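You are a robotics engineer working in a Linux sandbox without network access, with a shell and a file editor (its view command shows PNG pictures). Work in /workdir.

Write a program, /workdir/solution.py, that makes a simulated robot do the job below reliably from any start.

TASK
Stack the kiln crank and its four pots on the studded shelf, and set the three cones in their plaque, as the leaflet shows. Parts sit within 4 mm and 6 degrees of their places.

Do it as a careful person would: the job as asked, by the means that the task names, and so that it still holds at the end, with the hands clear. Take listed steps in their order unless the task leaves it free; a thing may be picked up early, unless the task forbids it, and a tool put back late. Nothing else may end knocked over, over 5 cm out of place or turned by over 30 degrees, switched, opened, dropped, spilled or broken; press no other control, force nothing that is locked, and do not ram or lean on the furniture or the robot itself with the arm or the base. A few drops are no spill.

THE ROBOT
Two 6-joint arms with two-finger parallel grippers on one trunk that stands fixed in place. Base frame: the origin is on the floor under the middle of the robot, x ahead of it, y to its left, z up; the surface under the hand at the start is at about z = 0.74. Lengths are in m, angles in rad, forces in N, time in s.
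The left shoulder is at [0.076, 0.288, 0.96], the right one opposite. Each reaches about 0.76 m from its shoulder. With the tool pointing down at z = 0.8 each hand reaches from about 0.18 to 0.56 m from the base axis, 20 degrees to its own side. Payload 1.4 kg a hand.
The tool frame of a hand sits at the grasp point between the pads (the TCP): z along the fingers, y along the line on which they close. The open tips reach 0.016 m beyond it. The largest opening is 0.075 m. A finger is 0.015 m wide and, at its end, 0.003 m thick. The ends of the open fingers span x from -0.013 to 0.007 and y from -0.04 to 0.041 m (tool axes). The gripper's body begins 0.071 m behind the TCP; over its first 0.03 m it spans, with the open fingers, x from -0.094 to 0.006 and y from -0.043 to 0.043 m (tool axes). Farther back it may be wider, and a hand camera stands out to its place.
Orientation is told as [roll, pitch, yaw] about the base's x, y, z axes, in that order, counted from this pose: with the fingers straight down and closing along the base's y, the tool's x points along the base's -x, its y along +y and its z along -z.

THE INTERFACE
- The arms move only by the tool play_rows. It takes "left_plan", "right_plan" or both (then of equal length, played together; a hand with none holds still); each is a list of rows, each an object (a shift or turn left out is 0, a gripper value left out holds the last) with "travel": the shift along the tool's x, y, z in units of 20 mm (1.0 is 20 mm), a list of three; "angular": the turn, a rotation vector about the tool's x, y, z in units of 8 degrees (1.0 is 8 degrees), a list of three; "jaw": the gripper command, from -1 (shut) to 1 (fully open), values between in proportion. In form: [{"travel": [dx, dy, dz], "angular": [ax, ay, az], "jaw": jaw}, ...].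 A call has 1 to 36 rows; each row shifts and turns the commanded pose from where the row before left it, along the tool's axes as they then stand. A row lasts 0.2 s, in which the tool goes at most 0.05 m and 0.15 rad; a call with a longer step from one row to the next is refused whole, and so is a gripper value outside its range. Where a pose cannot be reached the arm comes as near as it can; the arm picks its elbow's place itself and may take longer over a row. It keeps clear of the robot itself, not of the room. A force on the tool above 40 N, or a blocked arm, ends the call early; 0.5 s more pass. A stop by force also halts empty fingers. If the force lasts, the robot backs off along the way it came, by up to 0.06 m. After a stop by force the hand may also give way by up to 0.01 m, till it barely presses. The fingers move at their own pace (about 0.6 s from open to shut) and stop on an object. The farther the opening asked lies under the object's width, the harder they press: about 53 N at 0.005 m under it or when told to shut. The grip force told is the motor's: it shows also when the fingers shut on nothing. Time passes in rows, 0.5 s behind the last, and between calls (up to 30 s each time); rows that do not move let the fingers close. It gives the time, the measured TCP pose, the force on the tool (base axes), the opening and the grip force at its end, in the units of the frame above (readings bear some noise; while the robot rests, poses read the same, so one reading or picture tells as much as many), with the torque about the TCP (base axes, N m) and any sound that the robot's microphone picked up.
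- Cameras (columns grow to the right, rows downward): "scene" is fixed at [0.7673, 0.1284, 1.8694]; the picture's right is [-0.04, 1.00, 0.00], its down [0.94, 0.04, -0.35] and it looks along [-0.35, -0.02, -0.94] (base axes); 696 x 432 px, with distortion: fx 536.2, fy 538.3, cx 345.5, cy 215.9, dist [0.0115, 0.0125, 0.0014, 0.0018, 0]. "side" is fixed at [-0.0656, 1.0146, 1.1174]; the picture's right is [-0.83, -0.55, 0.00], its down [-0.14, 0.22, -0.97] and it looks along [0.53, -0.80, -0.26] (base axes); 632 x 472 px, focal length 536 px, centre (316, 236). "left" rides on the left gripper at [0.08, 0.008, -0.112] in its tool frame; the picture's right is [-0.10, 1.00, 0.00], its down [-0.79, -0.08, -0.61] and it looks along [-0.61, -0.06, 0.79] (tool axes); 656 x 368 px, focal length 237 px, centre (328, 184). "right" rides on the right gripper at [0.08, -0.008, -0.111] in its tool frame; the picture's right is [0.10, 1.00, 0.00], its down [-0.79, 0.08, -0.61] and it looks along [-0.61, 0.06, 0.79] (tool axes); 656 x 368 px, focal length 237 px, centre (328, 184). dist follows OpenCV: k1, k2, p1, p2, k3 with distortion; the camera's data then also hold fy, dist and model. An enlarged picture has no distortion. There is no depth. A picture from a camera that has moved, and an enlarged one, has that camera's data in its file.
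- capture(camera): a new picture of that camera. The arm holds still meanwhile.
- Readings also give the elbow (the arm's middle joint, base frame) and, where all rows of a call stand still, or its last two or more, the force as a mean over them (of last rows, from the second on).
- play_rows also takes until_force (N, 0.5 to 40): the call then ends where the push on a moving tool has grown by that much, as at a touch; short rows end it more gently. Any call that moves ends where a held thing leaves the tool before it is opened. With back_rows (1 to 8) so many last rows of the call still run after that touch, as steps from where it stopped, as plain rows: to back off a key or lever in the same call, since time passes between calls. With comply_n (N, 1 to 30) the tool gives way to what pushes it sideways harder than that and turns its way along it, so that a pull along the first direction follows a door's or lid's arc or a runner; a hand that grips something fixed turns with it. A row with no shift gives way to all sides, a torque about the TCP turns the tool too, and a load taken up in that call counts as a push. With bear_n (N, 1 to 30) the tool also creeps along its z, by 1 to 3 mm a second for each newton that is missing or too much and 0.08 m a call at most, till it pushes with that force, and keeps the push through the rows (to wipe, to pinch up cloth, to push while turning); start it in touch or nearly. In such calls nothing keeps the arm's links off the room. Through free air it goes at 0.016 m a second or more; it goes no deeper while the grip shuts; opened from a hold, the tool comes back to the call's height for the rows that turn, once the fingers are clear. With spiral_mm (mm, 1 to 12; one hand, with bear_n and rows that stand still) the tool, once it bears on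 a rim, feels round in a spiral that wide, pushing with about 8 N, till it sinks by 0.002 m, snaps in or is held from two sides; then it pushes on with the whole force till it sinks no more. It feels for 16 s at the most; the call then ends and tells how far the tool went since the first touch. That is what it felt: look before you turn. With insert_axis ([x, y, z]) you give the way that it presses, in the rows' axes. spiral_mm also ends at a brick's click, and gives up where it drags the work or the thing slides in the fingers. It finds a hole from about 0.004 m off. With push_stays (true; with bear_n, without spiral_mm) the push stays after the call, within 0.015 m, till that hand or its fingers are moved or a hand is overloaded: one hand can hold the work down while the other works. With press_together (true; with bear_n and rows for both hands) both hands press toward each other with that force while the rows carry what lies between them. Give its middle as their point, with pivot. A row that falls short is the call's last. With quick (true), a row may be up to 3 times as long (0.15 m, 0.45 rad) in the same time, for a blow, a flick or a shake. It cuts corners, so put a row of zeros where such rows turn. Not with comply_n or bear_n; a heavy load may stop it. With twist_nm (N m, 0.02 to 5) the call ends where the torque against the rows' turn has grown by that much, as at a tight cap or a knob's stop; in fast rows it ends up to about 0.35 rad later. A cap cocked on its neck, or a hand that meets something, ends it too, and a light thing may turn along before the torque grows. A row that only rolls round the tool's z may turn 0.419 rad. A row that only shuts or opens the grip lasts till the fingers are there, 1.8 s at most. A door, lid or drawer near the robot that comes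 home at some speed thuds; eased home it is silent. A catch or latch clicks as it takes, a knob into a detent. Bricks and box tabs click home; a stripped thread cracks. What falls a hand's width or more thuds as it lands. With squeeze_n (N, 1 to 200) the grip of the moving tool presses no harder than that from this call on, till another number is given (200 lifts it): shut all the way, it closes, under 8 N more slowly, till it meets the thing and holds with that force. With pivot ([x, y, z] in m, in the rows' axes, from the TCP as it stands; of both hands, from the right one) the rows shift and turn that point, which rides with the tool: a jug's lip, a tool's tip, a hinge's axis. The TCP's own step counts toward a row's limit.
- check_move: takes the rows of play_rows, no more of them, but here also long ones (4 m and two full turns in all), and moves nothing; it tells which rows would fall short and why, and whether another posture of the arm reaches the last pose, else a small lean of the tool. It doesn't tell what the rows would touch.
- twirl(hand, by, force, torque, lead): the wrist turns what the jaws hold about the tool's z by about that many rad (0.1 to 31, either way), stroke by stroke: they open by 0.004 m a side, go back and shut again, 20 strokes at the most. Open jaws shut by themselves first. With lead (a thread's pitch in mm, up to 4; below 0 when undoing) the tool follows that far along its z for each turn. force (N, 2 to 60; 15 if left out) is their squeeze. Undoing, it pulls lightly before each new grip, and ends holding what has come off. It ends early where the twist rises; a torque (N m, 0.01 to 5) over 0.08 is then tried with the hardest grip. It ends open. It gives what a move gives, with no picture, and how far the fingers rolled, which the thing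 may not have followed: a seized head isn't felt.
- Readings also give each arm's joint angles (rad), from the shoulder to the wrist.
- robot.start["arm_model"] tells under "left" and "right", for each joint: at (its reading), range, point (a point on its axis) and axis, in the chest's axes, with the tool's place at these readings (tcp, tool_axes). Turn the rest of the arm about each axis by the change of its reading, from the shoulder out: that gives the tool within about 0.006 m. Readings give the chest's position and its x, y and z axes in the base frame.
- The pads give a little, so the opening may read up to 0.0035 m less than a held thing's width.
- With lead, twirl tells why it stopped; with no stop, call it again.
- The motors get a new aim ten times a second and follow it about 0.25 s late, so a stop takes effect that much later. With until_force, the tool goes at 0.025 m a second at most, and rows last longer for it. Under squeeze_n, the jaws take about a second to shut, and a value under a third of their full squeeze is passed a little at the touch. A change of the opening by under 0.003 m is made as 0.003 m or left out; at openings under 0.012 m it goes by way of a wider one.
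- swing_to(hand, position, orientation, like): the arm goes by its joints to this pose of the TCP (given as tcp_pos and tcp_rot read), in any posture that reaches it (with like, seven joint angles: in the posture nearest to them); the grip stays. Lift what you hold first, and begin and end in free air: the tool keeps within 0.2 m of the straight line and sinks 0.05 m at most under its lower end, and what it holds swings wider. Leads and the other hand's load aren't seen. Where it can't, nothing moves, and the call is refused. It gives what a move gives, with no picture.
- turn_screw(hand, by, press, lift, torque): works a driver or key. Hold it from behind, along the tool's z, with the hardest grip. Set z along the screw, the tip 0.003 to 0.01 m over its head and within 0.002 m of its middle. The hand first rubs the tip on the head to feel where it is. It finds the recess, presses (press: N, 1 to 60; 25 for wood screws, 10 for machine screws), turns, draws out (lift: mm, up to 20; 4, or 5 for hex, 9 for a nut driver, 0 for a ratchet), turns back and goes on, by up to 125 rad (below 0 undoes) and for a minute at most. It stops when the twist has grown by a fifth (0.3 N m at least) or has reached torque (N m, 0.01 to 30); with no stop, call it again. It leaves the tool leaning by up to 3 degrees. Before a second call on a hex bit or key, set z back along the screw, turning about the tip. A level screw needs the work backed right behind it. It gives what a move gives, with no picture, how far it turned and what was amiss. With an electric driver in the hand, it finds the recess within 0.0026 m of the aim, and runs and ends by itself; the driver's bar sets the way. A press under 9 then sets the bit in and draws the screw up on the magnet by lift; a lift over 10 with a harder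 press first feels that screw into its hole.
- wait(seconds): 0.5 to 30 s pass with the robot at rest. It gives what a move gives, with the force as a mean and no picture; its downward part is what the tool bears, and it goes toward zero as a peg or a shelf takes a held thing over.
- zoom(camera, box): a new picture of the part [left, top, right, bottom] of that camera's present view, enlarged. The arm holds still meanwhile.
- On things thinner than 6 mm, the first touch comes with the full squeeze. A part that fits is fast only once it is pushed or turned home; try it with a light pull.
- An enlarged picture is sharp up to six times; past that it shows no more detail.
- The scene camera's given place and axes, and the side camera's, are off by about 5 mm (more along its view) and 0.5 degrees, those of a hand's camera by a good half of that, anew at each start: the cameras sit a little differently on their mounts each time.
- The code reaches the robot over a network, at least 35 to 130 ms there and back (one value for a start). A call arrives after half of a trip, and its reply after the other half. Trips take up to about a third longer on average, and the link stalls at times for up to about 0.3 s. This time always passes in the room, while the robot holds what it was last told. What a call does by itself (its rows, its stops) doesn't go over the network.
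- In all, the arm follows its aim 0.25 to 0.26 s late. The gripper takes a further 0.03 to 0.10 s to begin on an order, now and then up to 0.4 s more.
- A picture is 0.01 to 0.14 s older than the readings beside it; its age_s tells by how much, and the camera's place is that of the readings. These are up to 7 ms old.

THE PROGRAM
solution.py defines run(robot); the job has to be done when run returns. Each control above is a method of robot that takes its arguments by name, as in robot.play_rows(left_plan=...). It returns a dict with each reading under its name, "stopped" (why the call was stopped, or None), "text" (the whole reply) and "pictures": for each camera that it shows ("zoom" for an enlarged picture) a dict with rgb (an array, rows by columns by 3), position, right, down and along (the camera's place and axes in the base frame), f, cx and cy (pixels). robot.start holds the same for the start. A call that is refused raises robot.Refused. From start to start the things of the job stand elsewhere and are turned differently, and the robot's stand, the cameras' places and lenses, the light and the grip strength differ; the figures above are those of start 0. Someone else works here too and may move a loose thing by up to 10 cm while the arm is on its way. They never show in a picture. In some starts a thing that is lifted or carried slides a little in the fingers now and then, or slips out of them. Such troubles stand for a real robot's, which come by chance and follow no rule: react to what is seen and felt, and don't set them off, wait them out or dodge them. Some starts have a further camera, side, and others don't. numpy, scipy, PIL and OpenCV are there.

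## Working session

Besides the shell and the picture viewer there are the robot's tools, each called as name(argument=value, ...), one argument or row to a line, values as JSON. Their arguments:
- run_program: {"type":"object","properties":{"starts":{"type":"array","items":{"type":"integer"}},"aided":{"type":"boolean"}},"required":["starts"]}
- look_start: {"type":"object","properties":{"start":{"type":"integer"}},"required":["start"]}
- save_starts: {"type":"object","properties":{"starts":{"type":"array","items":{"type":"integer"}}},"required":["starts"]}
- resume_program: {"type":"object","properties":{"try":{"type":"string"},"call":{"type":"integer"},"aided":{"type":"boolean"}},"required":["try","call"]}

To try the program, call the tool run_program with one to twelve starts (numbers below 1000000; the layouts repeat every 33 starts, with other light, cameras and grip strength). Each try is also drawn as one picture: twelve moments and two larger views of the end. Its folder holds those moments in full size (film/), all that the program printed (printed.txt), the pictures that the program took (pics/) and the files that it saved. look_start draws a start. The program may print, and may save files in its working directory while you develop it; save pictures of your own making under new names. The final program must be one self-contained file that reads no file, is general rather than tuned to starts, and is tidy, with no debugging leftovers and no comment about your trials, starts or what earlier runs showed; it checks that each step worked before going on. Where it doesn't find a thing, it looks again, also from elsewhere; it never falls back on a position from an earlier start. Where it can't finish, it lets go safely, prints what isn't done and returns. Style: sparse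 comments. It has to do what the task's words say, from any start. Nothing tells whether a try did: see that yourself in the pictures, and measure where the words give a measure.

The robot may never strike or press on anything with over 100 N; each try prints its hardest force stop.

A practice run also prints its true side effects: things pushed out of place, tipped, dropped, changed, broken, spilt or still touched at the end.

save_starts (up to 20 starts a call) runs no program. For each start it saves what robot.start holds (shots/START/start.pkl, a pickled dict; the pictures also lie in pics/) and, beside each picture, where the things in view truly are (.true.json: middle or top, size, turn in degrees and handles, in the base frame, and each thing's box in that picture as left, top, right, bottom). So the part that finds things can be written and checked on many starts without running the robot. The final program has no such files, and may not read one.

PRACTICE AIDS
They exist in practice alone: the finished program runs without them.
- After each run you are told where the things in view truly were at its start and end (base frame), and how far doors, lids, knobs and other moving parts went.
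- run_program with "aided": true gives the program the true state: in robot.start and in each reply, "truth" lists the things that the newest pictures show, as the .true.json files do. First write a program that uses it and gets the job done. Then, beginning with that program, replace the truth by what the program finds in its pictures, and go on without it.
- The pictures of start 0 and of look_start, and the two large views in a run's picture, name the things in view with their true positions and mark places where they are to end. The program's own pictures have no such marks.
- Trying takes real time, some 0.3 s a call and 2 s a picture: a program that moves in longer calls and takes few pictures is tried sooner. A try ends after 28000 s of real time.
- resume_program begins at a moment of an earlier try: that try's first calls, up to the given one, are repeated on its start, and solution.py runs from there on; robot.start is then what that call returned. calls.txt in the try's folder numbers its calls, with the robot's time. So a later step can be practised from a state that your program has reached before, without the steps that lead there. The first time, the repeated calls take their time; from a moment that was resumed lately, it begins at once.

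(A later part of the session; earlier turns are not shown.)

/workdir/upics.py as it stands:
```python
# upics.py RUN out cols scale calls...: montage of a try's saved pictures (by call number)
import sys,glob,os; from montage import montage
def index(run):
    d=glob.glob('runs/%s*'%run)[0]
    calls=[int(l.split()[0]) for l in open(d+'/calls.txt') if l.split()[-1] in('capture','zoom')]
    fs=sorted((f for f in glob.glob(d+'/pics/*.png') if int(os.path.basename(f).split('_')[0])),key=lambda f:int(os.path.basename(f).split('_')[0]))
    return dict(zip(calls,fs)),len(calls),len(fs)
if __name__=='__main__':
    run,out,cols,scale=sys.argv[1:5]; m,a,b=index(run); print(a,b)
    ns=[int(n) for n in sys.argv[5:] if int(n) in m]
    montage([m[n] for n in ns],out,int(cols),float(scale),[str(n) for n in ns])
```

```bash
cd /workdir && awk '$4=="wait"||1{printf "%s:%s%s ", $1, int($2), substr($4,1,1)}' runs/045_start354/calls.txt | cut -c3600-; echo; sed -n 80,161p src/room.py
```

```text
720p 418:721p 419:721c 420:722z 421:727p 422:727c 423:728z 424:730p 425:730c 426:731z 427:733p 428:734p 429:736p 430:737p 431:738p 432:739p 433:740c 434:740z 435:749p 436:753p 437:761p 438:765p 439:766p 440:767c 441:767z 442:768p 443:769p 444:771p 445:771c 446:771z 447:772p 448:774p 449:776p 450:776c 451:776z 452:785p 453:785c 454:785z 455:788p 456:788c 457:788z 458:790p 459:792p 460:793p 461:794p 462:795p 463:797p 464:797c 465:798z 466:804p 467:805p 468:805c 469:806z 470:807p 471:808p 472:808c 473:809z 474:811p 475:812p 476:813p 477:815p 478:815c 479:815z 480:823p 481:823c 482:823z 483:825p 484:825c 485:826z 486:828p 487:829p 488:831p 489:832p 490:833p 491:835w 492:836p 493:837p 494:839p 495:839c 496:840z 497:844w 498:847p 499:847c 500:855p 501:855z 502:855z 503:856z 504:856z 505:856z 506:856z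 507:856z 508:856z 509:856z 510:869p 511:869c 512:877p 513:877c 514:890p 515:890c 516:902p 517:902c 518:921p 519:921c 520:937p 521:937c 522:951z 523:963p 524:963c 525:978z 526:990p 527:990c 528:1007p 529:1007c 530:1020z 531:1030p 532:1031c 533:1054p 534:1055p 535:1055c 536:1056z 537:1058p 538:1060p 539:1060c 540:1060z 541:1063p 542:1064p 543:1065p 544:1067w 545:1071p 546:1071c 547:1087p 548:1087z 549:1088z 550:1088z 551:1088z 552:1088z 553:1088z 554:1088z 555:1089z 556:1089z 557:1094z 558:1111z 559:1125p 560:1125c 561:1143p 562:1143c 563:1167p 564:1167c 565:1179z 566:1194p 567:1194c 568:1213p 569:1213c 570:1224z 571:1238p 572:1238c 573:1244p 574:1245c 575:1255p 576:1255c 577:1261p 578:1261c 579:1268p 580:1268c 581:1278p 582:1278c 583:1278z 584:1281p 585:1283p 586:1283c 587:1283z 588:1286p 589:1288p 590:1290p 591:1290c 592:1291z 593:1299p 594:1299c 595:1299z 596:1301p 597:1302c 598:1302z 599:1304p 600:1305p 601:1306p 602:1307p 603:1308p 604:1309p 605:1310p 606:1311p 607:1312p 608:1312c 609:1313z 610:1315p 611:1322p 612:1322c 613:1322z 614:1325p 615:1326p 616:1326c 617:1327z 618:1329p 619:1330p 620:1332p 621:1332c 622:1332z 623:1340p 624:1341c 625:1341z 626:1343p 627:1343c 628:1343z 629:1345p 630:1346p 631:1347p 632:1348p 633:1349p 634:1351p 635:1351c 636:1351z 637:1360p 638:1369p 639:1373p 640:1374p 641:1374c 642:1375z 643:1378p 644:1379p 645:1379c 646:1381z 647:1383p 648:1384p 649:1386p 650:1388p 651:1388c 652:1390z 653:1394w 654:1397p 655:1397c 656:1402z 657:1425p 658:1429p 659:1429z 660:1429z 661:1429z 662:1430z 663:1430z 664:1430z 665:1430z 666:1430z 667:1430z 668:1435z 669:1446p 670:1450p 671:1450c 672:1450z 673:1452p 674:1452c 675:1453z 676:1454p 677:1455p 678:1456p 679:1457p 680:1459p 681:1460p 682:1462p 683:1462c 684:1462z 685:1469p 686:1470p 687:1470c 688:1470z 689:1472p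 690:1473p 691:1473c 692:1473z 693:1475p 694:1477p 695:1478p 696:1478c 697:1479z 698:1487p 699:1489p 700:1489c 701:1489z 702:1492p 703:1492c 704:1492z 705:1494p 706:1495p 707:1496p 708:1498p 709:1498c 710:1498z 711:1505p 712:1506p 713:1506c 714:1507z 715:1510p 716:1511p 717:1512p 718:1512c 719:1513z 720:1515p 721:1516p 722:1518p 723:1518c 724:1519z 725:1525p 726:1525c 727:1526z 728:1528p 729:1528c 730:1529z 731:1530p 732:1531p 733:1532p 734:1533p 735:1535p 736:1535c 737:1536z 738:1545p 739:1549p 740:1556p 741:1557p 742:1557c 743:1558z 744:1560p 745:1562p 746:1562c 747:1563z 748:1565p 749:1566p 750:1567p 751:1569p 752:1571p 753:1571c 754:1572z 755:1575p 756:1575c 757:1576z 758:1579p 759:1579c 760:1580z 761:1582p 762:1583p 763:1584p 764:1586p 765:1587p 766:1588p 767:1588c 768:1589z 769:1592p 770:1598p 771:1598c 772:1598z 773:1600p 774:1601p 775:1601c 776:1602z 777:1603p 778:1604p 779:1605p 780:1607p 781:1609p 782:1609c 783:1609z 784:1617p 785:1617c 786:1618z 787:1620p 788:1620c 789:1621z 790:1623p 791:1625p 792:1626p 793:1628p 794:1629p 795:1630p 796:1631p 797:1632w 798:1633p 799:1634p 800:1636p 801:1636c 802:1637z 803:1638c 804:1639z 805:1648p 806:1649p 807:1649c 808:1649z 809:1651p 810:1653p 811:1653c 812:1654z 813:1655p 814:1657p 815:1659p 816:1659c 817:1659z 818:1665p 819:1665c 820:1666z 821:1669p 822:1669c 823:1669z 824:1671p 825:1672p 826:1673p 827:1674p 828:1675p 829:1677p 830:1677c 831:1678z 832:1679c 833:1680z 834:1689p 835:1690p 836:1699p 837:1704p 838:1705p 839:1706c 840:1706z 841:1708p 842:1709p 843:1709c 844:1710z 845:1711p 846:1713p 847:1715p 848:1715c 849:1715z 850:1722p 851:1723c 852:1723z 853:1725p 854:1726c 855:1726z 856:1728p 857:1729p 858:1731p 859:1732p 860:1733p 861:1735p 862:1735c 863:1735z 864:1738w 865:1740p 866:1743w 867:1745w 868:1747w 869:1749w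 870:1752w 871:1754w 872:1762p 873:1767p 

                    return body.copy(at, holder.R)
        return body

    def on_table(self, pts, border):
        return ((pts[..., :2] > self.area[:, 0] + border) & (pts[..., :2] < self.area[:, 1] - border)).all(-1)

    def gaps(self, balls, skip=(), other=None):
        """For sets of balls (set, ball, 4), the gap to each obstacle near by, as rows."""
        flat, rows = balls.reshape(-1, 4).astype(np.float32), []
        pts, radii = flat[:, :3], flat[:, 3]
        low, high = (np.ascontiguousarray(pts.T) + s * (radii + NO_MARGIN) for s in (-1, 1))

        def near(a, b):
            return np.flatnonzero(((low < b[:, None].astype(np.float32)) & (high > a[:, None].astype(np.float32))).all(0))

        def add(found, gap):
            row = np.full(len(flat), NO_MARGIN, np.float32)
            row[found] = gap - radii[found]
            rows.append(row.reshape(len(balls), -1).min(1))

        for solid in self.fixed:
            found = near(solid.corners.min(0), solid.corners.max(0))
            add(found, solid.depth(pts[found]))
        for body in self.bodies:
            corners = body.at(body.shape.corners)
            found = near(corners.min(0), corners.max(0)) if body not in skip else ()
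            if len(found):
                local = body.local(pts[found])
                add(found, np.min([s.depth(local) for s in body.shape.solids], 0))
        if other is not None:
            theirs = other.balls(other.q[None], OPEN)[1][0]
            theirs = theirs[theirs[:, 3] > 0.012]
            found = near(theirs[:, :3].min(0) - 0.08, theirs[:, :3].max(0) + 0.08)
            add(found, (cdist(pts[found], theirs[:, :3]) - theirs[:, 3]).min(1) - 0.025)
        return np.array(rows)

    def sweep_gaps(self, arm, path, width, other):
        """Tool places and least gaps along joint waypoints, with what the arm holds."""
        pts, balls = arm.balls(np.array(path), width, loaded=True)
        gap = self.gaps(balls, [arm.held], other).min(0)
        gap = np.minimum(gap, (balls[..., 2] - balls[..., 3]).min(1) - TABLE)
        return pts, np.minimum(gap, own_gap(arm.hand, balls))

    def route(self, arm, goal, other, width):
        """Joint waypoints from where the arm stands to a goal, or None."""
        for ways, margin in ((1, 0.015), (8, 0.015), (8, 0.007)):
            nodes = [arm.q, goal] + arm.detours(arm.q, ways) + arm.detours(goal, ways) + arm.havens()
            path = self.link(arm, nodes, other, width, margin)
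            if path:
                return path
        return None

    def link(self, arm, nodes, other, width, margin):
        """The shortest free way from the first posture to the second, kept over the table when the arm carries something."""
        at, gap = self.sweep_gaps(arm, nodes, width, other)
        ends = np.minimum(gap[:2], margin) - 0.002
        carried = arm.held is not None
        border = min(0.0, *((p[:2] - self.corner).min() - 0.01 for p in at[:2]))

        def length(i, j):
            high = max(at[i, 2], at[j, 2]) - max(at[0, 2], at[1, 2])
            return np.linalg.norm(at[i] - at[j]) + 0.1 * np.linalg.norm(nodes[i] - nodes[j]) + 0.03 + carried * max(high, 0)

        def free(i, j):
            n = 2 + int(max(np.linalg.norm(at[i] - at[j]) / 0.01, np.abs(nodes[i] - nodes[j]).max() / 0.05))
            pts, gaps = self.sweep_gaps(arm, np.linspace(nodes[i], nodes[j], n), width, other)
            need = (ends + 0.2 * cdist(pts, at[:2])).min(1)
            return (gaps >= np.minimum(need, margin)).all() and (not carried or self.on_table(pts, border).all())

        usable = [0, 1] + [k for k in range(2, len(nodes)) if gap[k] > ends.min()]
        queue, done = [(0.0, 0.0, [0])], set()
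        while queue:
            _, cost, way = heapq.heappop(queue)
            if way[-1] in done or (len(way) > 1 and not free(*way[-2:])):
                continue
            if way[-1] == 1:
                return [nodes[k] for k in way[1:]]
            done.add(way[-1])
            for k in set(usable) - done:
                step = cost + length(way[-1], k)
                heapq.heappush(queue, (step + (length(k, 1) if k != 1 else 0), step, way + [k]))
        return None
```

```bash
cd /workdir && python upics.py 045_start344 tmp/a.png 4 0.6 $(awk '$4=="zoom" && $1>405 && $1<600{print $1}' runs/045_start344/calls.txt | tail -32)
```

```text
248 248
```

View /workdir/tmp/a.png

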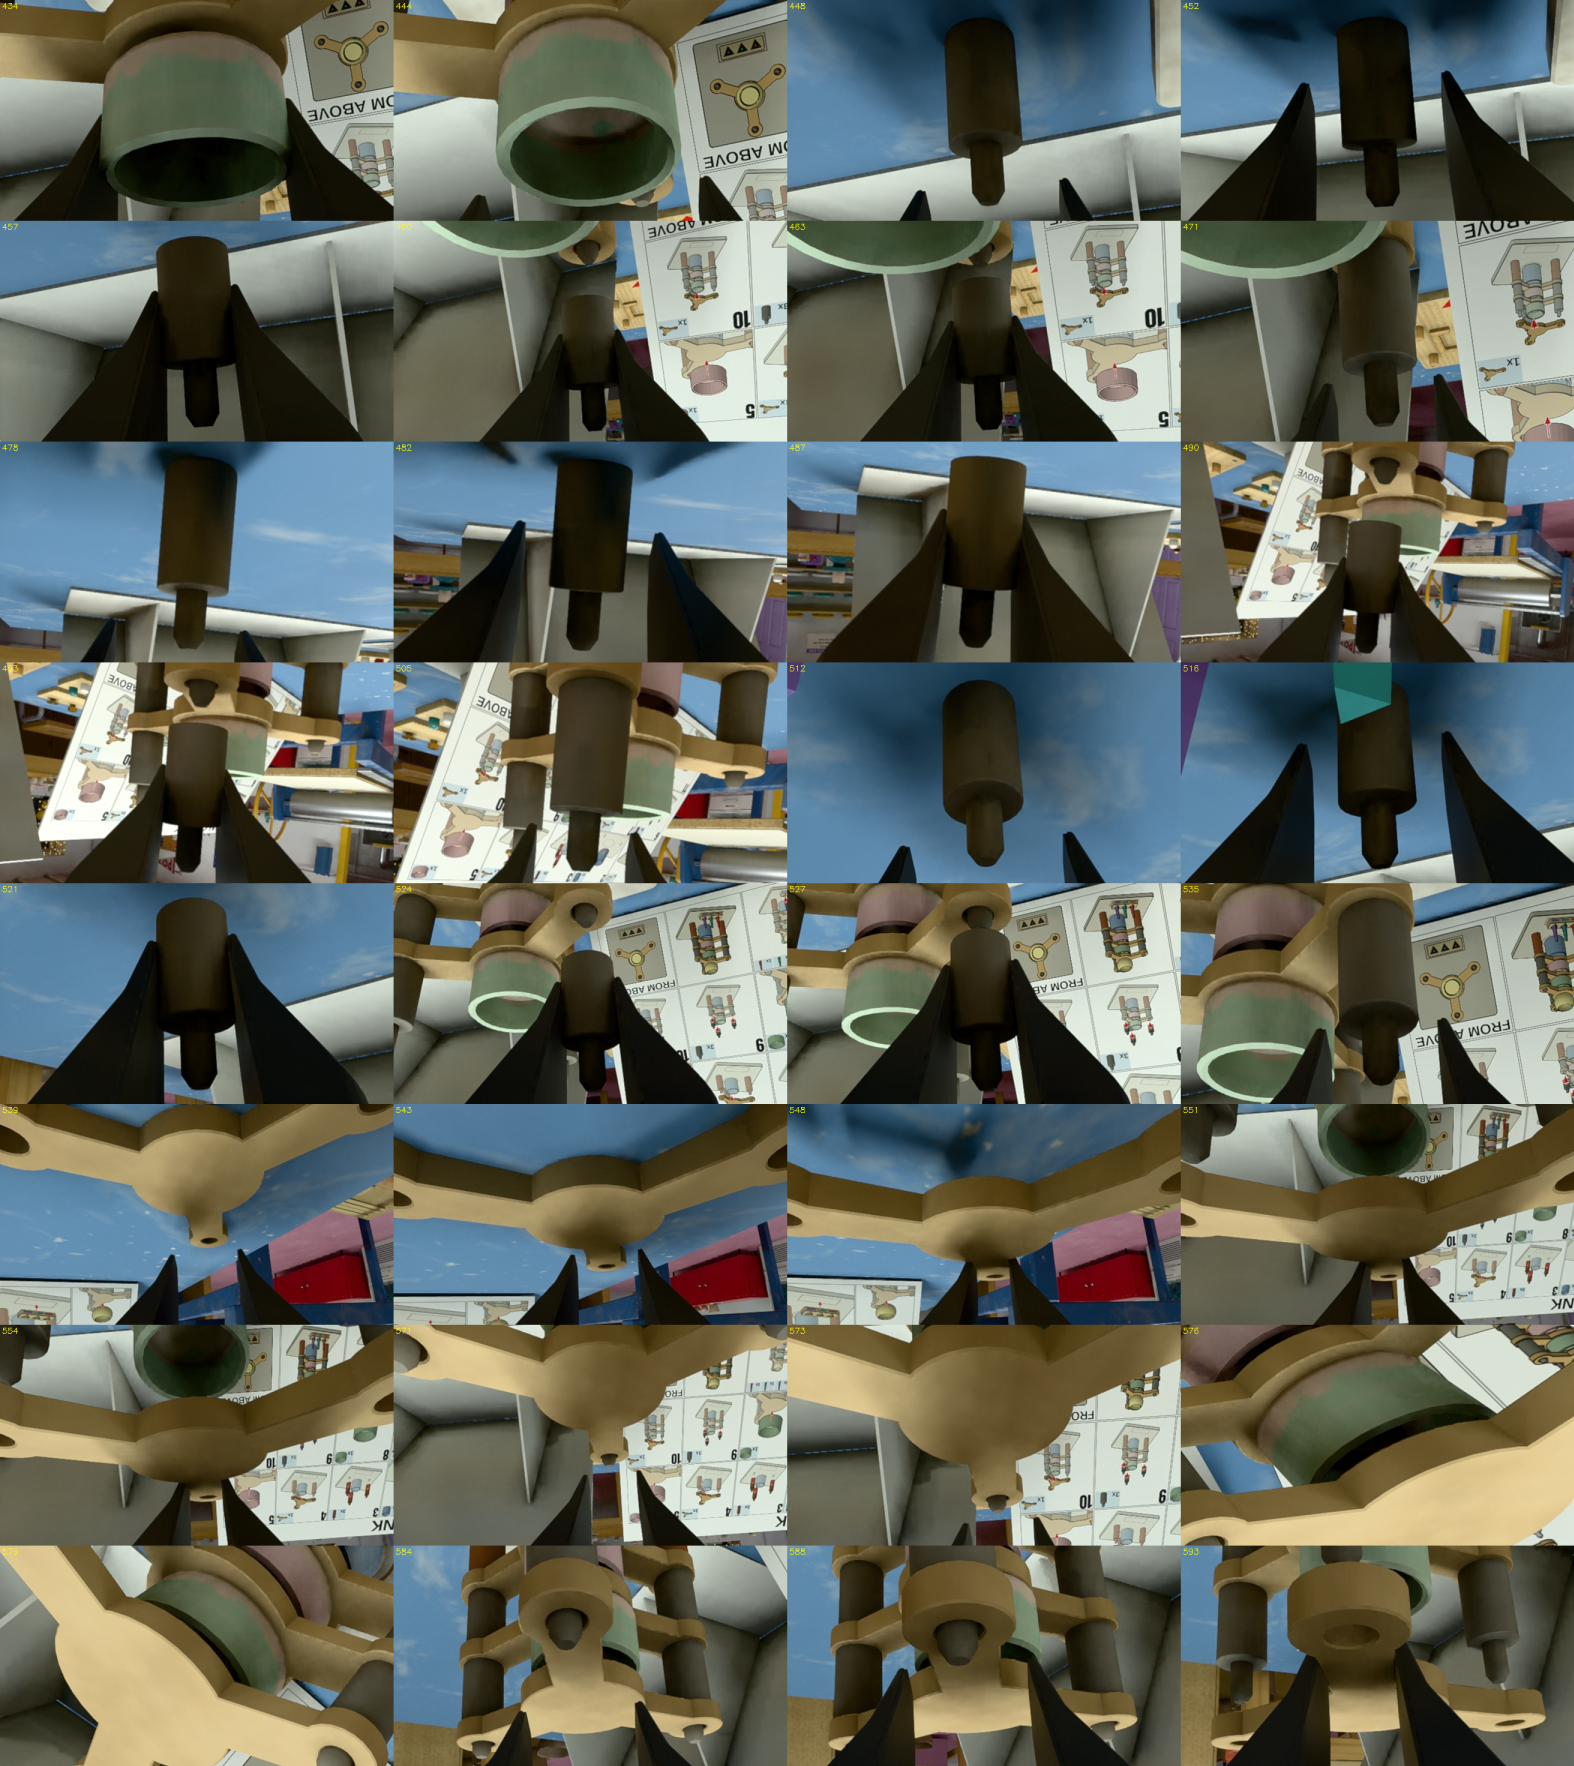

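```bash
cd /workdir && python upics.py 045_start354 tmp/a.png 4 0.6 476 479 481 482 485 486 495 496 499 511 513 515 517 519 521 522 525 530 535 536 539 540 546 557
```

```text
376 376
```

View /workdir/tmp/a.png

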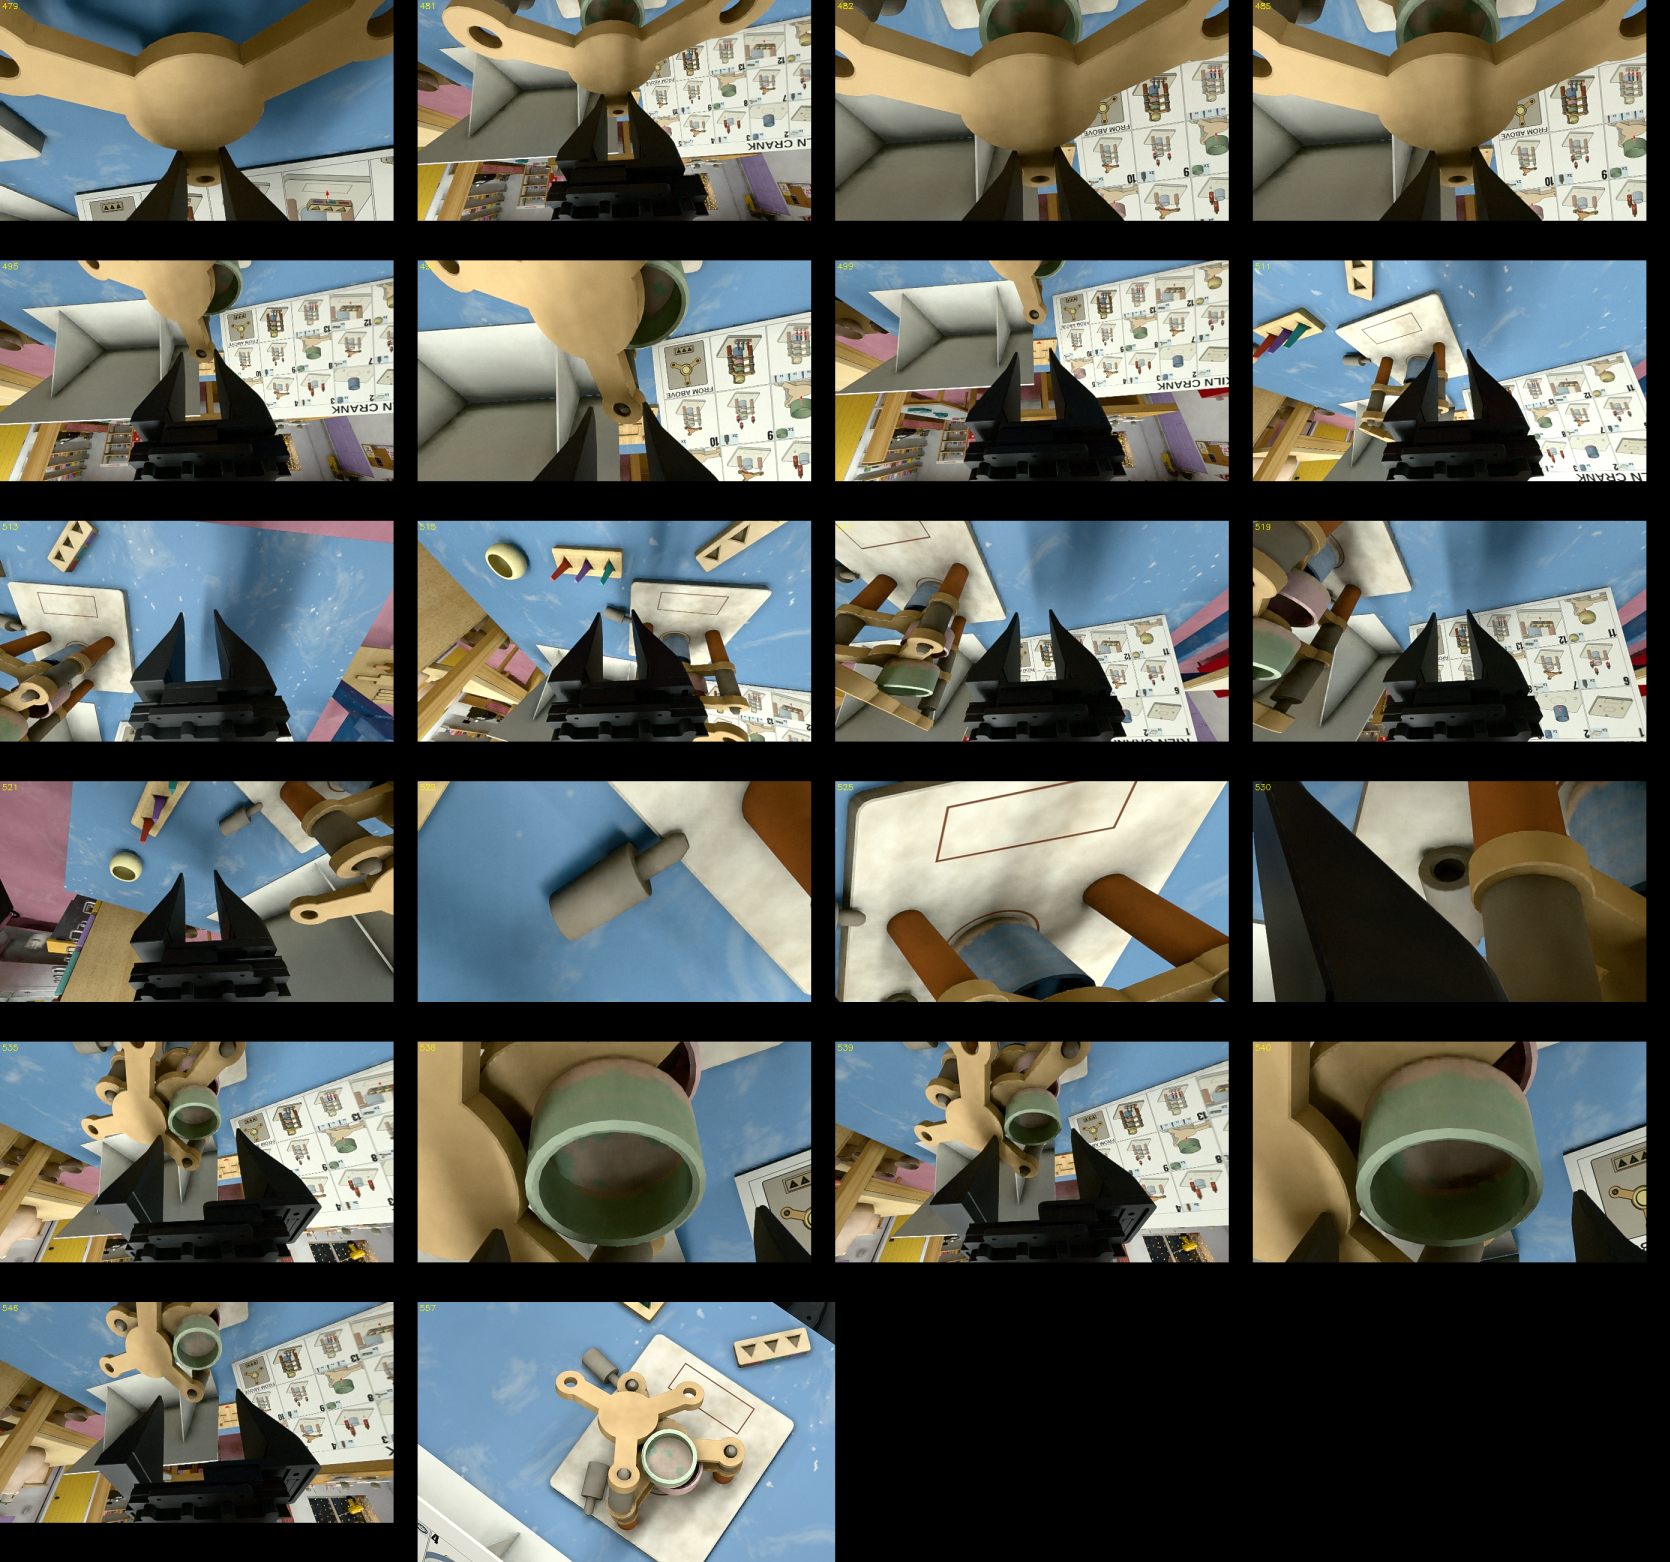

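```bash
cd /workdir && A="345,0.526,0.111,-90 347,0.475,0.05,-90 348,0.593,0.257,-91 349,0.583,0.151,179 350,0.484,0.171,-95 351,0.577,0.141,-86 353,0.528,0.164,-89 355,0.453,0.162,-89 357,0.474,0.061,-94 359,0.48,0.209,-89"; (python uend.py 045 tmp/a.png $A &  python umeas.py 045 $A; wait)
```

```text
345 fit 0.80 yellow 2.2 mm 0.0 deg (0.52) plaque 1.2 mm -0.2 deg (0.82) red 1.0 mm -0.2 deg (0.96) teal 0.8 mm -0.2 deg (0.96) purple 0.8 mm -0.3 deg (0.98)
347 fit 0.82 yellow 1.1 mm 0.0 deg (0.65) plaque 1.6 mm 0.0 deg (0.80) red 1.9 mm 0.0 deg (0.87) teal 1.1 mm -0.2 deg (0.88) purple 2.2 mm -0.7 deg (0.90)
348 fit 0.83 yellow 1.4 mm 0.0 deg (0.66) plaque 0.5 mm 0.1 deg (0.78) red 0.4 mm -0.3 deg (0.98) teal 0.6 mm -0.6 deg (0.90) purple 1.4 mm -0.4 deg (0.90)
349 fit 0.83 yellow 0.5 mm 0.0 deg (0.50) plaque 1.4 mm -0.1 deg (0.74) red 2.8 mm 0.6 deg (0.74) teal 1.6 mm 0.5 deg (0.69) purple 1.3 mm -0.2 deg (0.71)
350 fit 0.84 yellow 0.3 mm 0.0 deg (0.67) plaque 1.7 mm -0.6 deg (0.87) red 1.5 mm -0.0 deg (0.91) teal 1.0 mm 0.1 deg (0.90) purple 2.9 mm 0.2 deg (0.90)
351 fit 0.82 yellow 1.6 mm 0.0 deg (0.61) plaque 2.0 mm -0.5 deg (0.89) red 1.2 mm -0.4 deg (0.81) teal 1.8 mm -0.1 deg (0.84) purple 3.1 mm 0.2 deg (0.86)
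353 fit 0.83 yellow 2.9 mm 0.0 deg (0.53) plaque 1.2 mm 0.3 deg (0.88) red 1.8 mm 0.5 deg (0.75) teal 1.7 mm -0.3 deg (0.97) purple 1.6 mm -0.6 deg (0.97)
355 fit 0.85 yellow 1.6 mm 0.0 deg (0.71) plaque 0.7 mm -0.4 deg (0.80) red 0.5 mm -1.1 deg (0.98) teal 1.5 mm 0.1 deg (0.82) purple 1.4 mm -1.0 deg (0.91)
357 fit 0.84 yellow 0.5 mm 0.0 deg (0.68) plaque 1.4 mm -0.2 deg (0.84) red 2.1 mm 0.3 deg (0.81) teal 1.2 mm 0.1 deg (0.88) purple 0.9 mm 0.0 deg (0.89)
359 fit 0.82 yellow 1.0 mm 0.0 deg (0.59) plaque 2.4 mm -2.6 deg (0.69) red 2.1 mm -0.1 deg (0.97) teal 1.5 mm -0.0 deg (0.98) purple 1.9 mm 0.0 deg (0.98)
```

View /workdir/tmp/a.png

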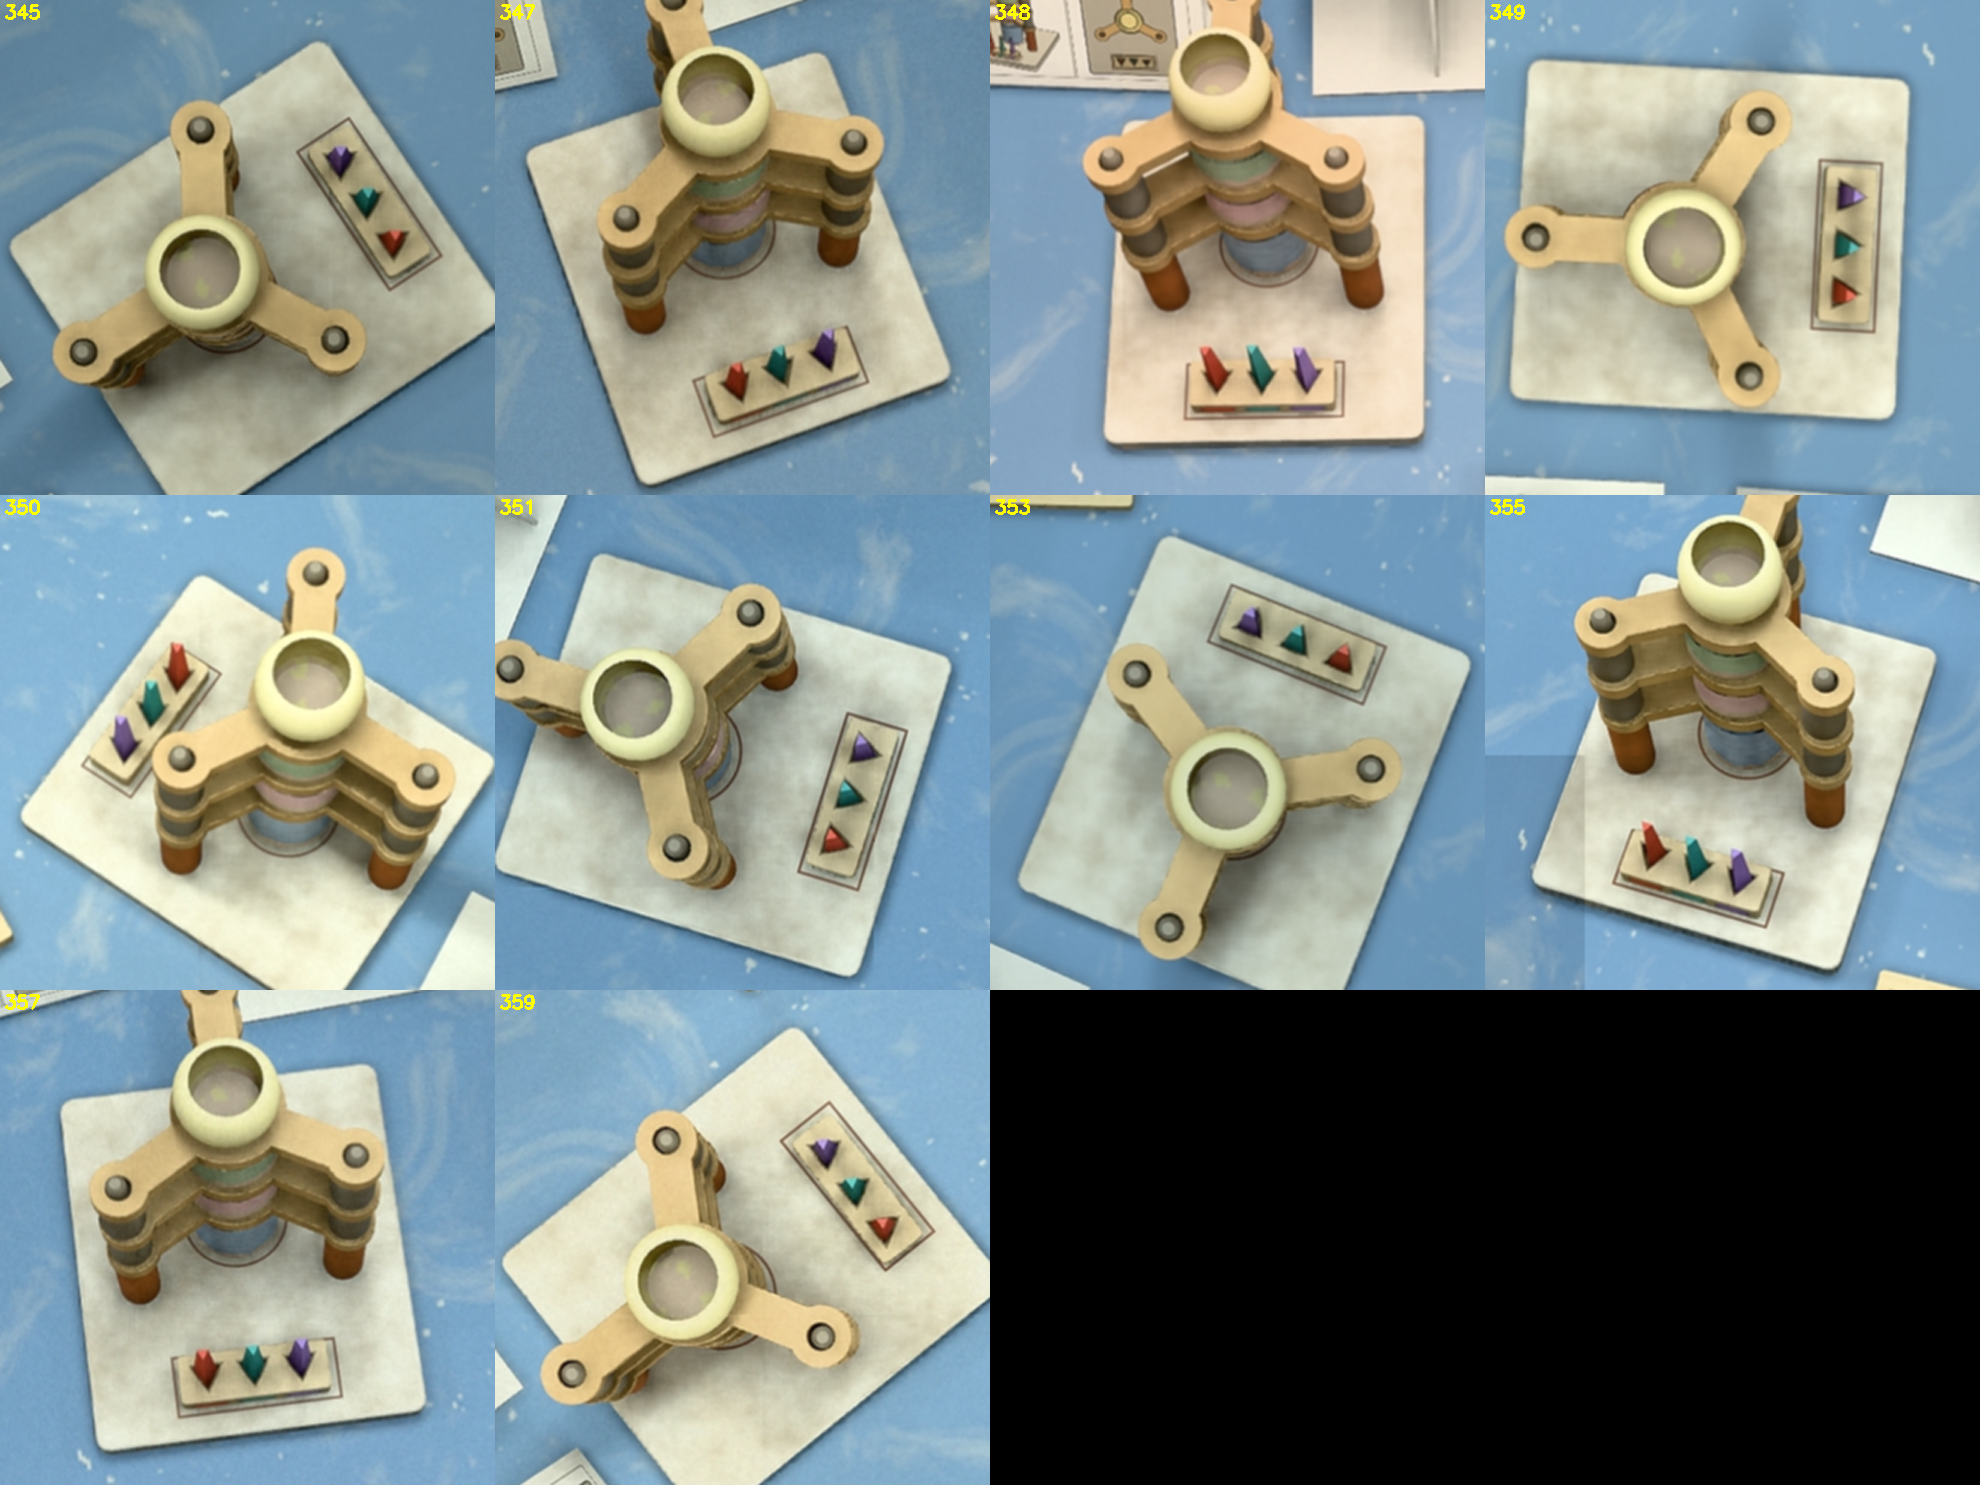

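```bash
cd /workdir; for f in exp6.py exp7.py exp8.py exp9.py exp10.py ex8.sh; do echo "## $f"; cat $f | cut -c1-260; done; sed -n 484,498p runs/045_start354/calls.txt; ls runs/045_start354
```

```text
## exp6.py
# repeated set-downs of a setter, watched through the live truth
import sys; sys.path.insert(0,'/workdir')
import dev; from dev import *
from truth import NAMES
def state(robot):
    return [(NAMES[t['name']],np.array(t['centre'])*1000,t['yaw'],t['tilt']) for t in robot.truth]
def change(A,B):
    ta=sh=pot=0
    for (k,c,y,t),(k2,c2,y2,t2) in zip(A,B):
        if c[2]<780: continue
        dy=abs((y2-y+180)%360-180)
        if k=='tall': ta+=dy
        if k=='short': sh+=dy
        if k in('pink','green'): pot+=np.linalg.norm(c2-c)
    return int(ta),int(sh),round(pot)
def tilts(S): return ''.join('%d'%min(t,9) for k,c,y,t in S if k=='short' and c[2]>800)
def trials(job,arm,robot,plan,seed,act):
    rng=np.random.default_rng(seed); body=arm.held; goal=[g for g,p in job.steps() if p is None][0]
    R=rz(body.yaw-wrap(body.yaw-goal.yaw,2*math.pi/3)); z0=goal.p[2]*1000+6
    robot.capture(camera='scene')
    top=lambda S:max((s for s in S if s[0]=='setter'),key=lambda s:s[1][2])
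    home=None
    for n,v in enumerate(plan):
        off=np.r_[rng.normal(0,v.get('off',0.0004),2),0]
        over=lambda h:arm.tool_for(goal.p+off+h*UP,R)
        S0=state(robot); arm.bearing=True
        arm.shift(*over(0.009),gain=0.45); arm.settle(*over(0.009),0.001,0.0015,arm.load[0],tries=2); S1=state(robot)
        note=act(v,arm,robot,over,rng)
        S2=state(robot); p0=arm.tool()[0]; e=body.p-goal.p; F=arm.force
        v.get('open',lambda arm,robot:arm.grip(0.031))(arm,robot); arm.bearing=False
        S3=state(robot); jump=arm.tool()[0]-p0
        if v.get('pics'):
            n0=robot.n; cs=[]
            for k in range(v['pics']): Sa=state(robot); robot.capture(camera=arm.hand); cs.append(change(Sa,state(robot)))
            pickle.dump((n0,arm.hand,arm.eye(),arm.tool(),arm.width,[(b.kind,b.p.copy(),b.R.copy(),b is body) for b in job.room.bodies],cs,change(S2,S3)),open('watch.pkl','ab')); S3=state(robot); note='%s %s'%(n0,cs)
        c=change(S2,S3); bad=c[0]>4 or c[2]>2; more=''
        if bad:
            for k in range(4):
                Sa=state(robot)
                if v.get('catch',True) and k==0: arm.grip(0,20)
                else: robot.wait(seconds=0.5)
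                more+=' %s'%(change(Sa,state(robot)),)
        say('EXP',n,v['name'],'RATTLE' if bad else '','e',mm(e),'z %d t%d'%(top(S2)[1][2]-z0,top(S2)[3]),'pil',tilts(S2),'snap',(top(S3)[1]-top(S2)[1]).round().astype(int),'jump',mm(jump),'Fz',F[2],'lift',change(S0,S1),'down',change(S1,S2),'open',c,more,note o
        S=state(robot)
        if abs(top(S)[1][2]-z0)>3 or sum(k=='short' and c[2]>800 for k,c,y,t in S)%3: say('EXPLODED'); break
        if arm.width>0.025:
            arm.settle(*arm.tool_for(goal.p,R),0.001,0.0015,tries=2); arm.grip(0,10)
        arm.grip(0,45); c=change(S,state(robot))
        if c[0]>4 or c[2]>2: say('EXP grip RATTLE',c)
        body.p,body.R=goal.p.copy(),R.copy(); at=arm.load; arm.hold(body); arm.load=(arm.load[0]*[1,0,1]+at[0]*[0,1,0],at[1]); arm.carry()
    raise End()
def basic(v,arm,robot,over,rng):
    d=v['d']
    arm.shift(*over(max(d,0)),pace=0.15,gain=0)
    if v.get('unload',d<=0): arm.bearing=False; arm.shift(*over(d),pace=0.15,gain=0)
def run(robot,resume,plan,seed=0,act=basic,level=0.878):
    box={}; dev.LIMIT[0]=10**5
    if not hasattr(Arm,'shift0'): Arm.shift0=Arm.shift; Job.place0=Job.place
    def shift(arm,p,R,pace=0.4,**k):
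        if pace==0.15 and not box.get('on') and arm.held is not None and arm.held.kind=='setter' and 0<arm.held.p[2]-level<0.04:
            box['on']=1; trials(box['job'],arm,dev.ROBOT,plan,seed,act)
        return Arm.shift0(arm,p,R,pace,**k)
    Arm.shift=shift
    def place(job,*a): box['job']=job; return Job.place0(job,*a)
    Job.place=place
    dev.main(robot,resume=resume)
## exp7.py
import sys; sys.path.insert(0,'/workdir')
import exp6; from exp6 import *
def act(v,arm,robot,over,rng):
    body=arm.held; p0,R0=over(0); at=lambda d,h:(p0+np.r_[d,h],R0); seat=p0+R0@arm.load[0]
    sink=lambda d,h:arm.shift(*at(d,h),pace=0.15,gain=0)
    def tell(tag):
        S=state(robot); top=max((s for s in S if s[0]=='setter'),key=lambda s:s[1][2])
        return '%s e%s t%s'%(tag,mm(body.p-seat),tilts(S))+(' true%s/%d'%(top[1].round().astype(int),top[3]) if v['name'][0]=='s' else '')
    d=np.array(v.get('d',(0,0)),float)/1000
    sink(d,0)
    for depth in (0.001,0.002):
        if body.p[2]-seat[2]>0.0009: sink(d,-depth)
    if v['name']=='sweeplift':
        for k in (0,1):
            for x in (0,1,2,3,1,0,-1,-2,-3,-1,0): sink(np.eye(2)[k]*x/1000,0.004); say('EXP',tell('lift %d %g'%(k,x)))
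        sink(d,0)
    arm.bearing=False; sink(d,-0.002); note=tell('down')
    if v['name']=='sweep':
        for k in (0,1):
            for x in (0,0.7,1.4,2.1,1.4,0.7,0,-0.7,-1.4,-2.1,-1.4,-0.7,0,0.7,0): sink(np.eye(2)[k]*x/1000,-0.002); say('EXP',tell('touch %d %g'%(k,x)))
    for _ in range(4):
        miss=(body.p-seat)[:2]
        if np.hypot(*miss)<0.0007: break
        d=d-0.8*miss; sink(d,-0.002); note+=' > '+tell('')
    arm.pause(1); return note+' > '+tell('rest')
def run(robot):
    plan=[dict(name='sweep',off=0),dict(name='sweeplift',off=0)]+[dict(name='nudge',off=0,d=(1.4*math.cos(a),1.4*math.sin(a))) for a in np.arange(20)*2.4]
    exp6.run(robot,('028_start30',379),plan,act=act)
## exp8.py
# release variants from a moment of an earlier try
import sys; sys.path.insert(0,'/workdir')
from truth import NAMES
import numpy as np, cv2
def tell(tag,r,h='left'):
    T=r.get('truth') or []
    s=' '.join('%s%s/%d%s'%(NAMES[t['name']][:2],','.join('%d'%round(v*1000) for v in t['centre']),t['yaw'],'t%d'%t['tilt'] if t['tilt'] else '') for t in T if t['centre'][2]>0.795)
    print(tag,r.get('time'),r.get(h+'_tcp_pos'),r.get(h+'_tcp_rot'),r.get(h+'_force'),r.get(h+'_width'),r.get(h+'_finger_force'),r.get('heard',''),'|',s,file=open('exp.txt','a'))
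def jaw(robot,w,sq=200,h='left'):
    return robot.play_rows(**{h+'_plan':[{'jaw':max(-1,2*w/0.075-1)}]},squeeze_n=sq)
def run(robot,steps):
    tell('start',robot.start)
    for s in steps:
        if s[0]=='jaw': tell(s,jaw(robot,*s[1:]))
        elif s[0]=='wait': tell(s,robot.wait(seconds=s[1]))
        elif s[0]=='pic': r=robot.zoom(camera=s[1],box=s[2]) if len(s)>2 else robot.capture(camera=s[1]); tell(s,r)
        elif s[0]=='move':
            from kin import read_rot
            R=read_rot(robot.start['left_tcp_rot']); d=np.array(s[1])/1000@R/0.02
            tell(s,robot.play_rows(left_plan=[{'travel':(d/2).tolist()}]*2))
## exp9.py
import sys; sys.path.insert(0,'/workdir')
import exp6; from exp6 import *
def act(v,arm,robot,over,rng):
    body=arm.held; p0,R0=over(0); seat=p0+R0@arm.load[0]; T=exp(np.r_[v['tilt'],0]/1000); R1=T@R0; p1=seat-R1@arm.load[0]
    at=lambda d,h:(p1+np.r_[d,h],R1); sink=lambda d,h:arm.shift(*at(d,h),pace=0.15,gain=0); d=np.zeros(2)
    arm.shift(*at(d,0.009)); arm.settle(*at(d,0.009),0.001,0.0015,arm.load[0],tries=2)
    sink(d,0)
    for depth in (0.001,0.002):
        if body.p[2]-seat[2]>0.0009: sink(d,-depth)
    arm.bearing=False; sink(d,-0.002)
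    for _ in range(4):
        miss=(body.p-seat)[:2]
        if np.hypot(*miss)<0.0007: break
        d=d-0.8*miss; sink(d,-0.002)
    arm.pause(1); return 'tilt %s got %s'%(v['tilt'],mm(log(body.R@(R0@arm.load[1]).T)))
def eased(arm,robot): arm.grip(0,5); arm.grip(0.031)
def run(robot,resume,which,n=12,sizes=(8,14)):
    tilts=[np.array([math.cos(a),math.sin(a)])*sizes[k%2] for k,a in enumerate(np.arange(n)*2.4)]
    plan=[dict(name=w,off=0.0002,tilt=t,**({'open':eased} if w=='eased' else {})) for w in which for t in tilts]
    exp6.run(robot,resume,plan,act=act)
## exp10.py
# dev only: leaning plaque grasps, then picks that are made too high, as after a slide
import sys; sys.path.insert(0,'/workdir')
import dev; from dev import *
import plan
def run(robot,combos,slides,limit):
    def body(robot):
        job=Job(robot); job.begin(); job.review(); ALL=list(GRASPS['plaque'])
        for tilt,lean in combos:
            GRASPS['plaque']=[Grasp('plaque',(x,0,0.009),yaw,math.radians(tilt),0.0035,2500*x*x,(-0.002,0,0.009),room=0.013,lean=lean) for yaw in (0,math.pi) for x in (-0.014,0,0.014)]
            for _ in range(5):
                try:
                    job.review(); holder=next((a for a in job.arms if a.held),None)
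                    if holder is None:
                        job.move=plan_aside(job.room,job.arms,job.room.one('plaque'))
                        if job.move is None: say('EXP no move',tilt,lean); break
                        job.pick(job.move); a=job.move.take.arm
                        say('EXP',tilt,lean,'width %.1f'%(a.width*1000),'roll in hand %.1f'%math.degrees(math.asin(a.load[1][1,2])))
                    else: job.deliver(holder,0); break
                except Trouble: job.recover()
        GRASPS['plaque']=ALL
        if not hasattr(Arm,'grip0'): Arm.grip0=Arm.grip
        todo=dict(slides)
        def grip(arm,width,squeeze=200):
            b=job.move and job.move.body
            if width==0 and arm.held is None and todo.get(b.kind):
                dz=todo.pop(b.kind); p,R=arm.tool(); arm.settle(p+dz*UP,R); b.p=b.p+arm.tool()[0]-p; say('EXP high grip',b.kind,mm(arm.tool()[0]-p))
            return Arm.grip0(arm,width,squeeze)
        Arm.grip=grip; dev.LIMIT[0]=dev.ROBOT.n+limit
        try: resumed(job)(robot)
        finally: Arm.grip=Arm.grip0
    dev.LIMIT[0]=1150
    dev.main(robot,body)
## ex8.sh
#!/bin/bash
printf "import sys; sys.path.insert(0,'/workdir'); sys.path.insert(0,'/workdir/src')\nimport exp8\ndef run(robot): exp8.run(robot,$1)\n" > /workdir/solution.py
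484 825.9 s capture
485 826.3 s zoom
486 828.3 s play_rows
487 829.5 s play_rows
488 831.1 s play_rows
489 832.5 s play_rows
490 833.6 s play_rows
491 835.2 s wait
492 836.1 s play_rows
493 837.1 s play_rows
494 839.3 s play_rows
495 839.4 s capture
496 840.9 s zoom
497 844.0 s wait
498 847.3 s play_rows
calls.txt
film
film.png
pics
printed.txt
solution.py
```

```bash
cd /workdir && python - <<'E'
from upics import index
m,_,_=index('045_start354'); print([m[k] for k in (481,484,495)])
m,_,_=index('045_start344'); print([m[k] for k in (550,553,570)])
E
./ex8.sh "[('wait',1),('jaw',0,5),('jaw',0.031),('wait',0.5),('wait',0.5),('pic','left')]"
```

```text
['runs/045_start354/pics/527_left.png', 'runs/045_start354/pics/530_left.png', 'runs/045_start354/pics/542_left.png']
['runs/045_start344/pics/598_left.png', 'runs/045_start344/pics/601_left.png', 'runs/045_start344/pics/619_left.png']
```

resume_program(
  try="045_start354",
  call=490,
  aided=true,
)

```text
start 354: the program ran to its end; ended at 840 s after 6 calls; force stops 0; side effects: none; picture: runs/046_start354/film.png
truly, at the start (base frame, m): studded kiln shelf middle [0.46, 0.135, 0.752], turned -88.0 degrees; blue sake cup middle [0.546, -0.184, 0.768], turned 7.0 degrees; tall crank pillar middle [0.469, -0.226, 0.785], turned -121.0 degrees; tall crank pillar middle [0.258, -0.124, 0.785], turned -43.0 degrees; tall crank pillar middle [0.496, -0.331, 0.785], turned -171.0 degrees; three-armed setter middle [0.365, 0.359, 0.746], turned -94.0 degrees; pink ramekin middle [0.431, -0.055, 0.755], turned 128.0 degrees; short crank pillar middle [0.444, -0.142, 0.77], turned -28.0 degrees; short crank pillar middle [0.563, -0.067, 0.77], turned 24.0 degrees; short crank pillar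 middle [0.573, -0.273, 0.77], turned -86.0 degrees; three-armed setter middle [0.523, 0.362, 0.746], turned -90.0 degrees; green ramekin middle [0.401, -0.308, 0.755], turned -103.0 degrees; short crank pillar middle [0.275, 0.241, 0.77], turned -34.0 degrees; short crank pillar middle [0.29, 0.056, 0.77], turned 178.0 degrees; short crank pillar middle [0.323, -0.269, 0.77], turned -88.0 degrees; three-armed setter middle [0.395, 0.561, 0.746], turned 38.0 degrees
truly, at the end (base frame, m): studded kiln shelf middle [0.46, 0.135, 0.752], turned -88.0 degrees; blue sake cup middle [0.481, 0.135, 0.784], turned 23.0 degrees; tall crank pillar middle [0.444, 0.196, 0.801], turned -75.0 degrees; tall crank pillar middle [0.554, 0.137, 0.801], turned 19.0 degrees; tall crank pillar middle [0.447, 0.071, 0.801], turned -124.0 degrees; three-armed setter middle [0.473, 0.119, 0.884], turned 152.0 degrees; pink ramekin middle [0.482, 0.135, 0.853], turned 160.0 degrees; short crank pillar middle [0.448, 0.072, 0.868], turned -11.0 degrees; short crank pillar middle [0.553, 0.137, 0.92], turned 41.0 degrees; short crank pillar middle [0.448, 0.072, 0.92], turned -38.0 degrees; three-armed setter middle [0.501, 0.135, 0.936], turned -89.0 degrees; green ramekin middle [0.482, 0.135, 0.905], turned -41.0 degrees; short crank pillar middle [0.444, 0.196, 0.868], turned -17.0 degrees; short crank pillar middle [0.554, 0.137, 0.868], turned -136.0 degrees; short crank pillar middle [0.444, 0.196, 0.92], turned -56.0 degrees; three-armed setter middle [0.5, 0.135, 0.832], turned -88.0 degrees
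```

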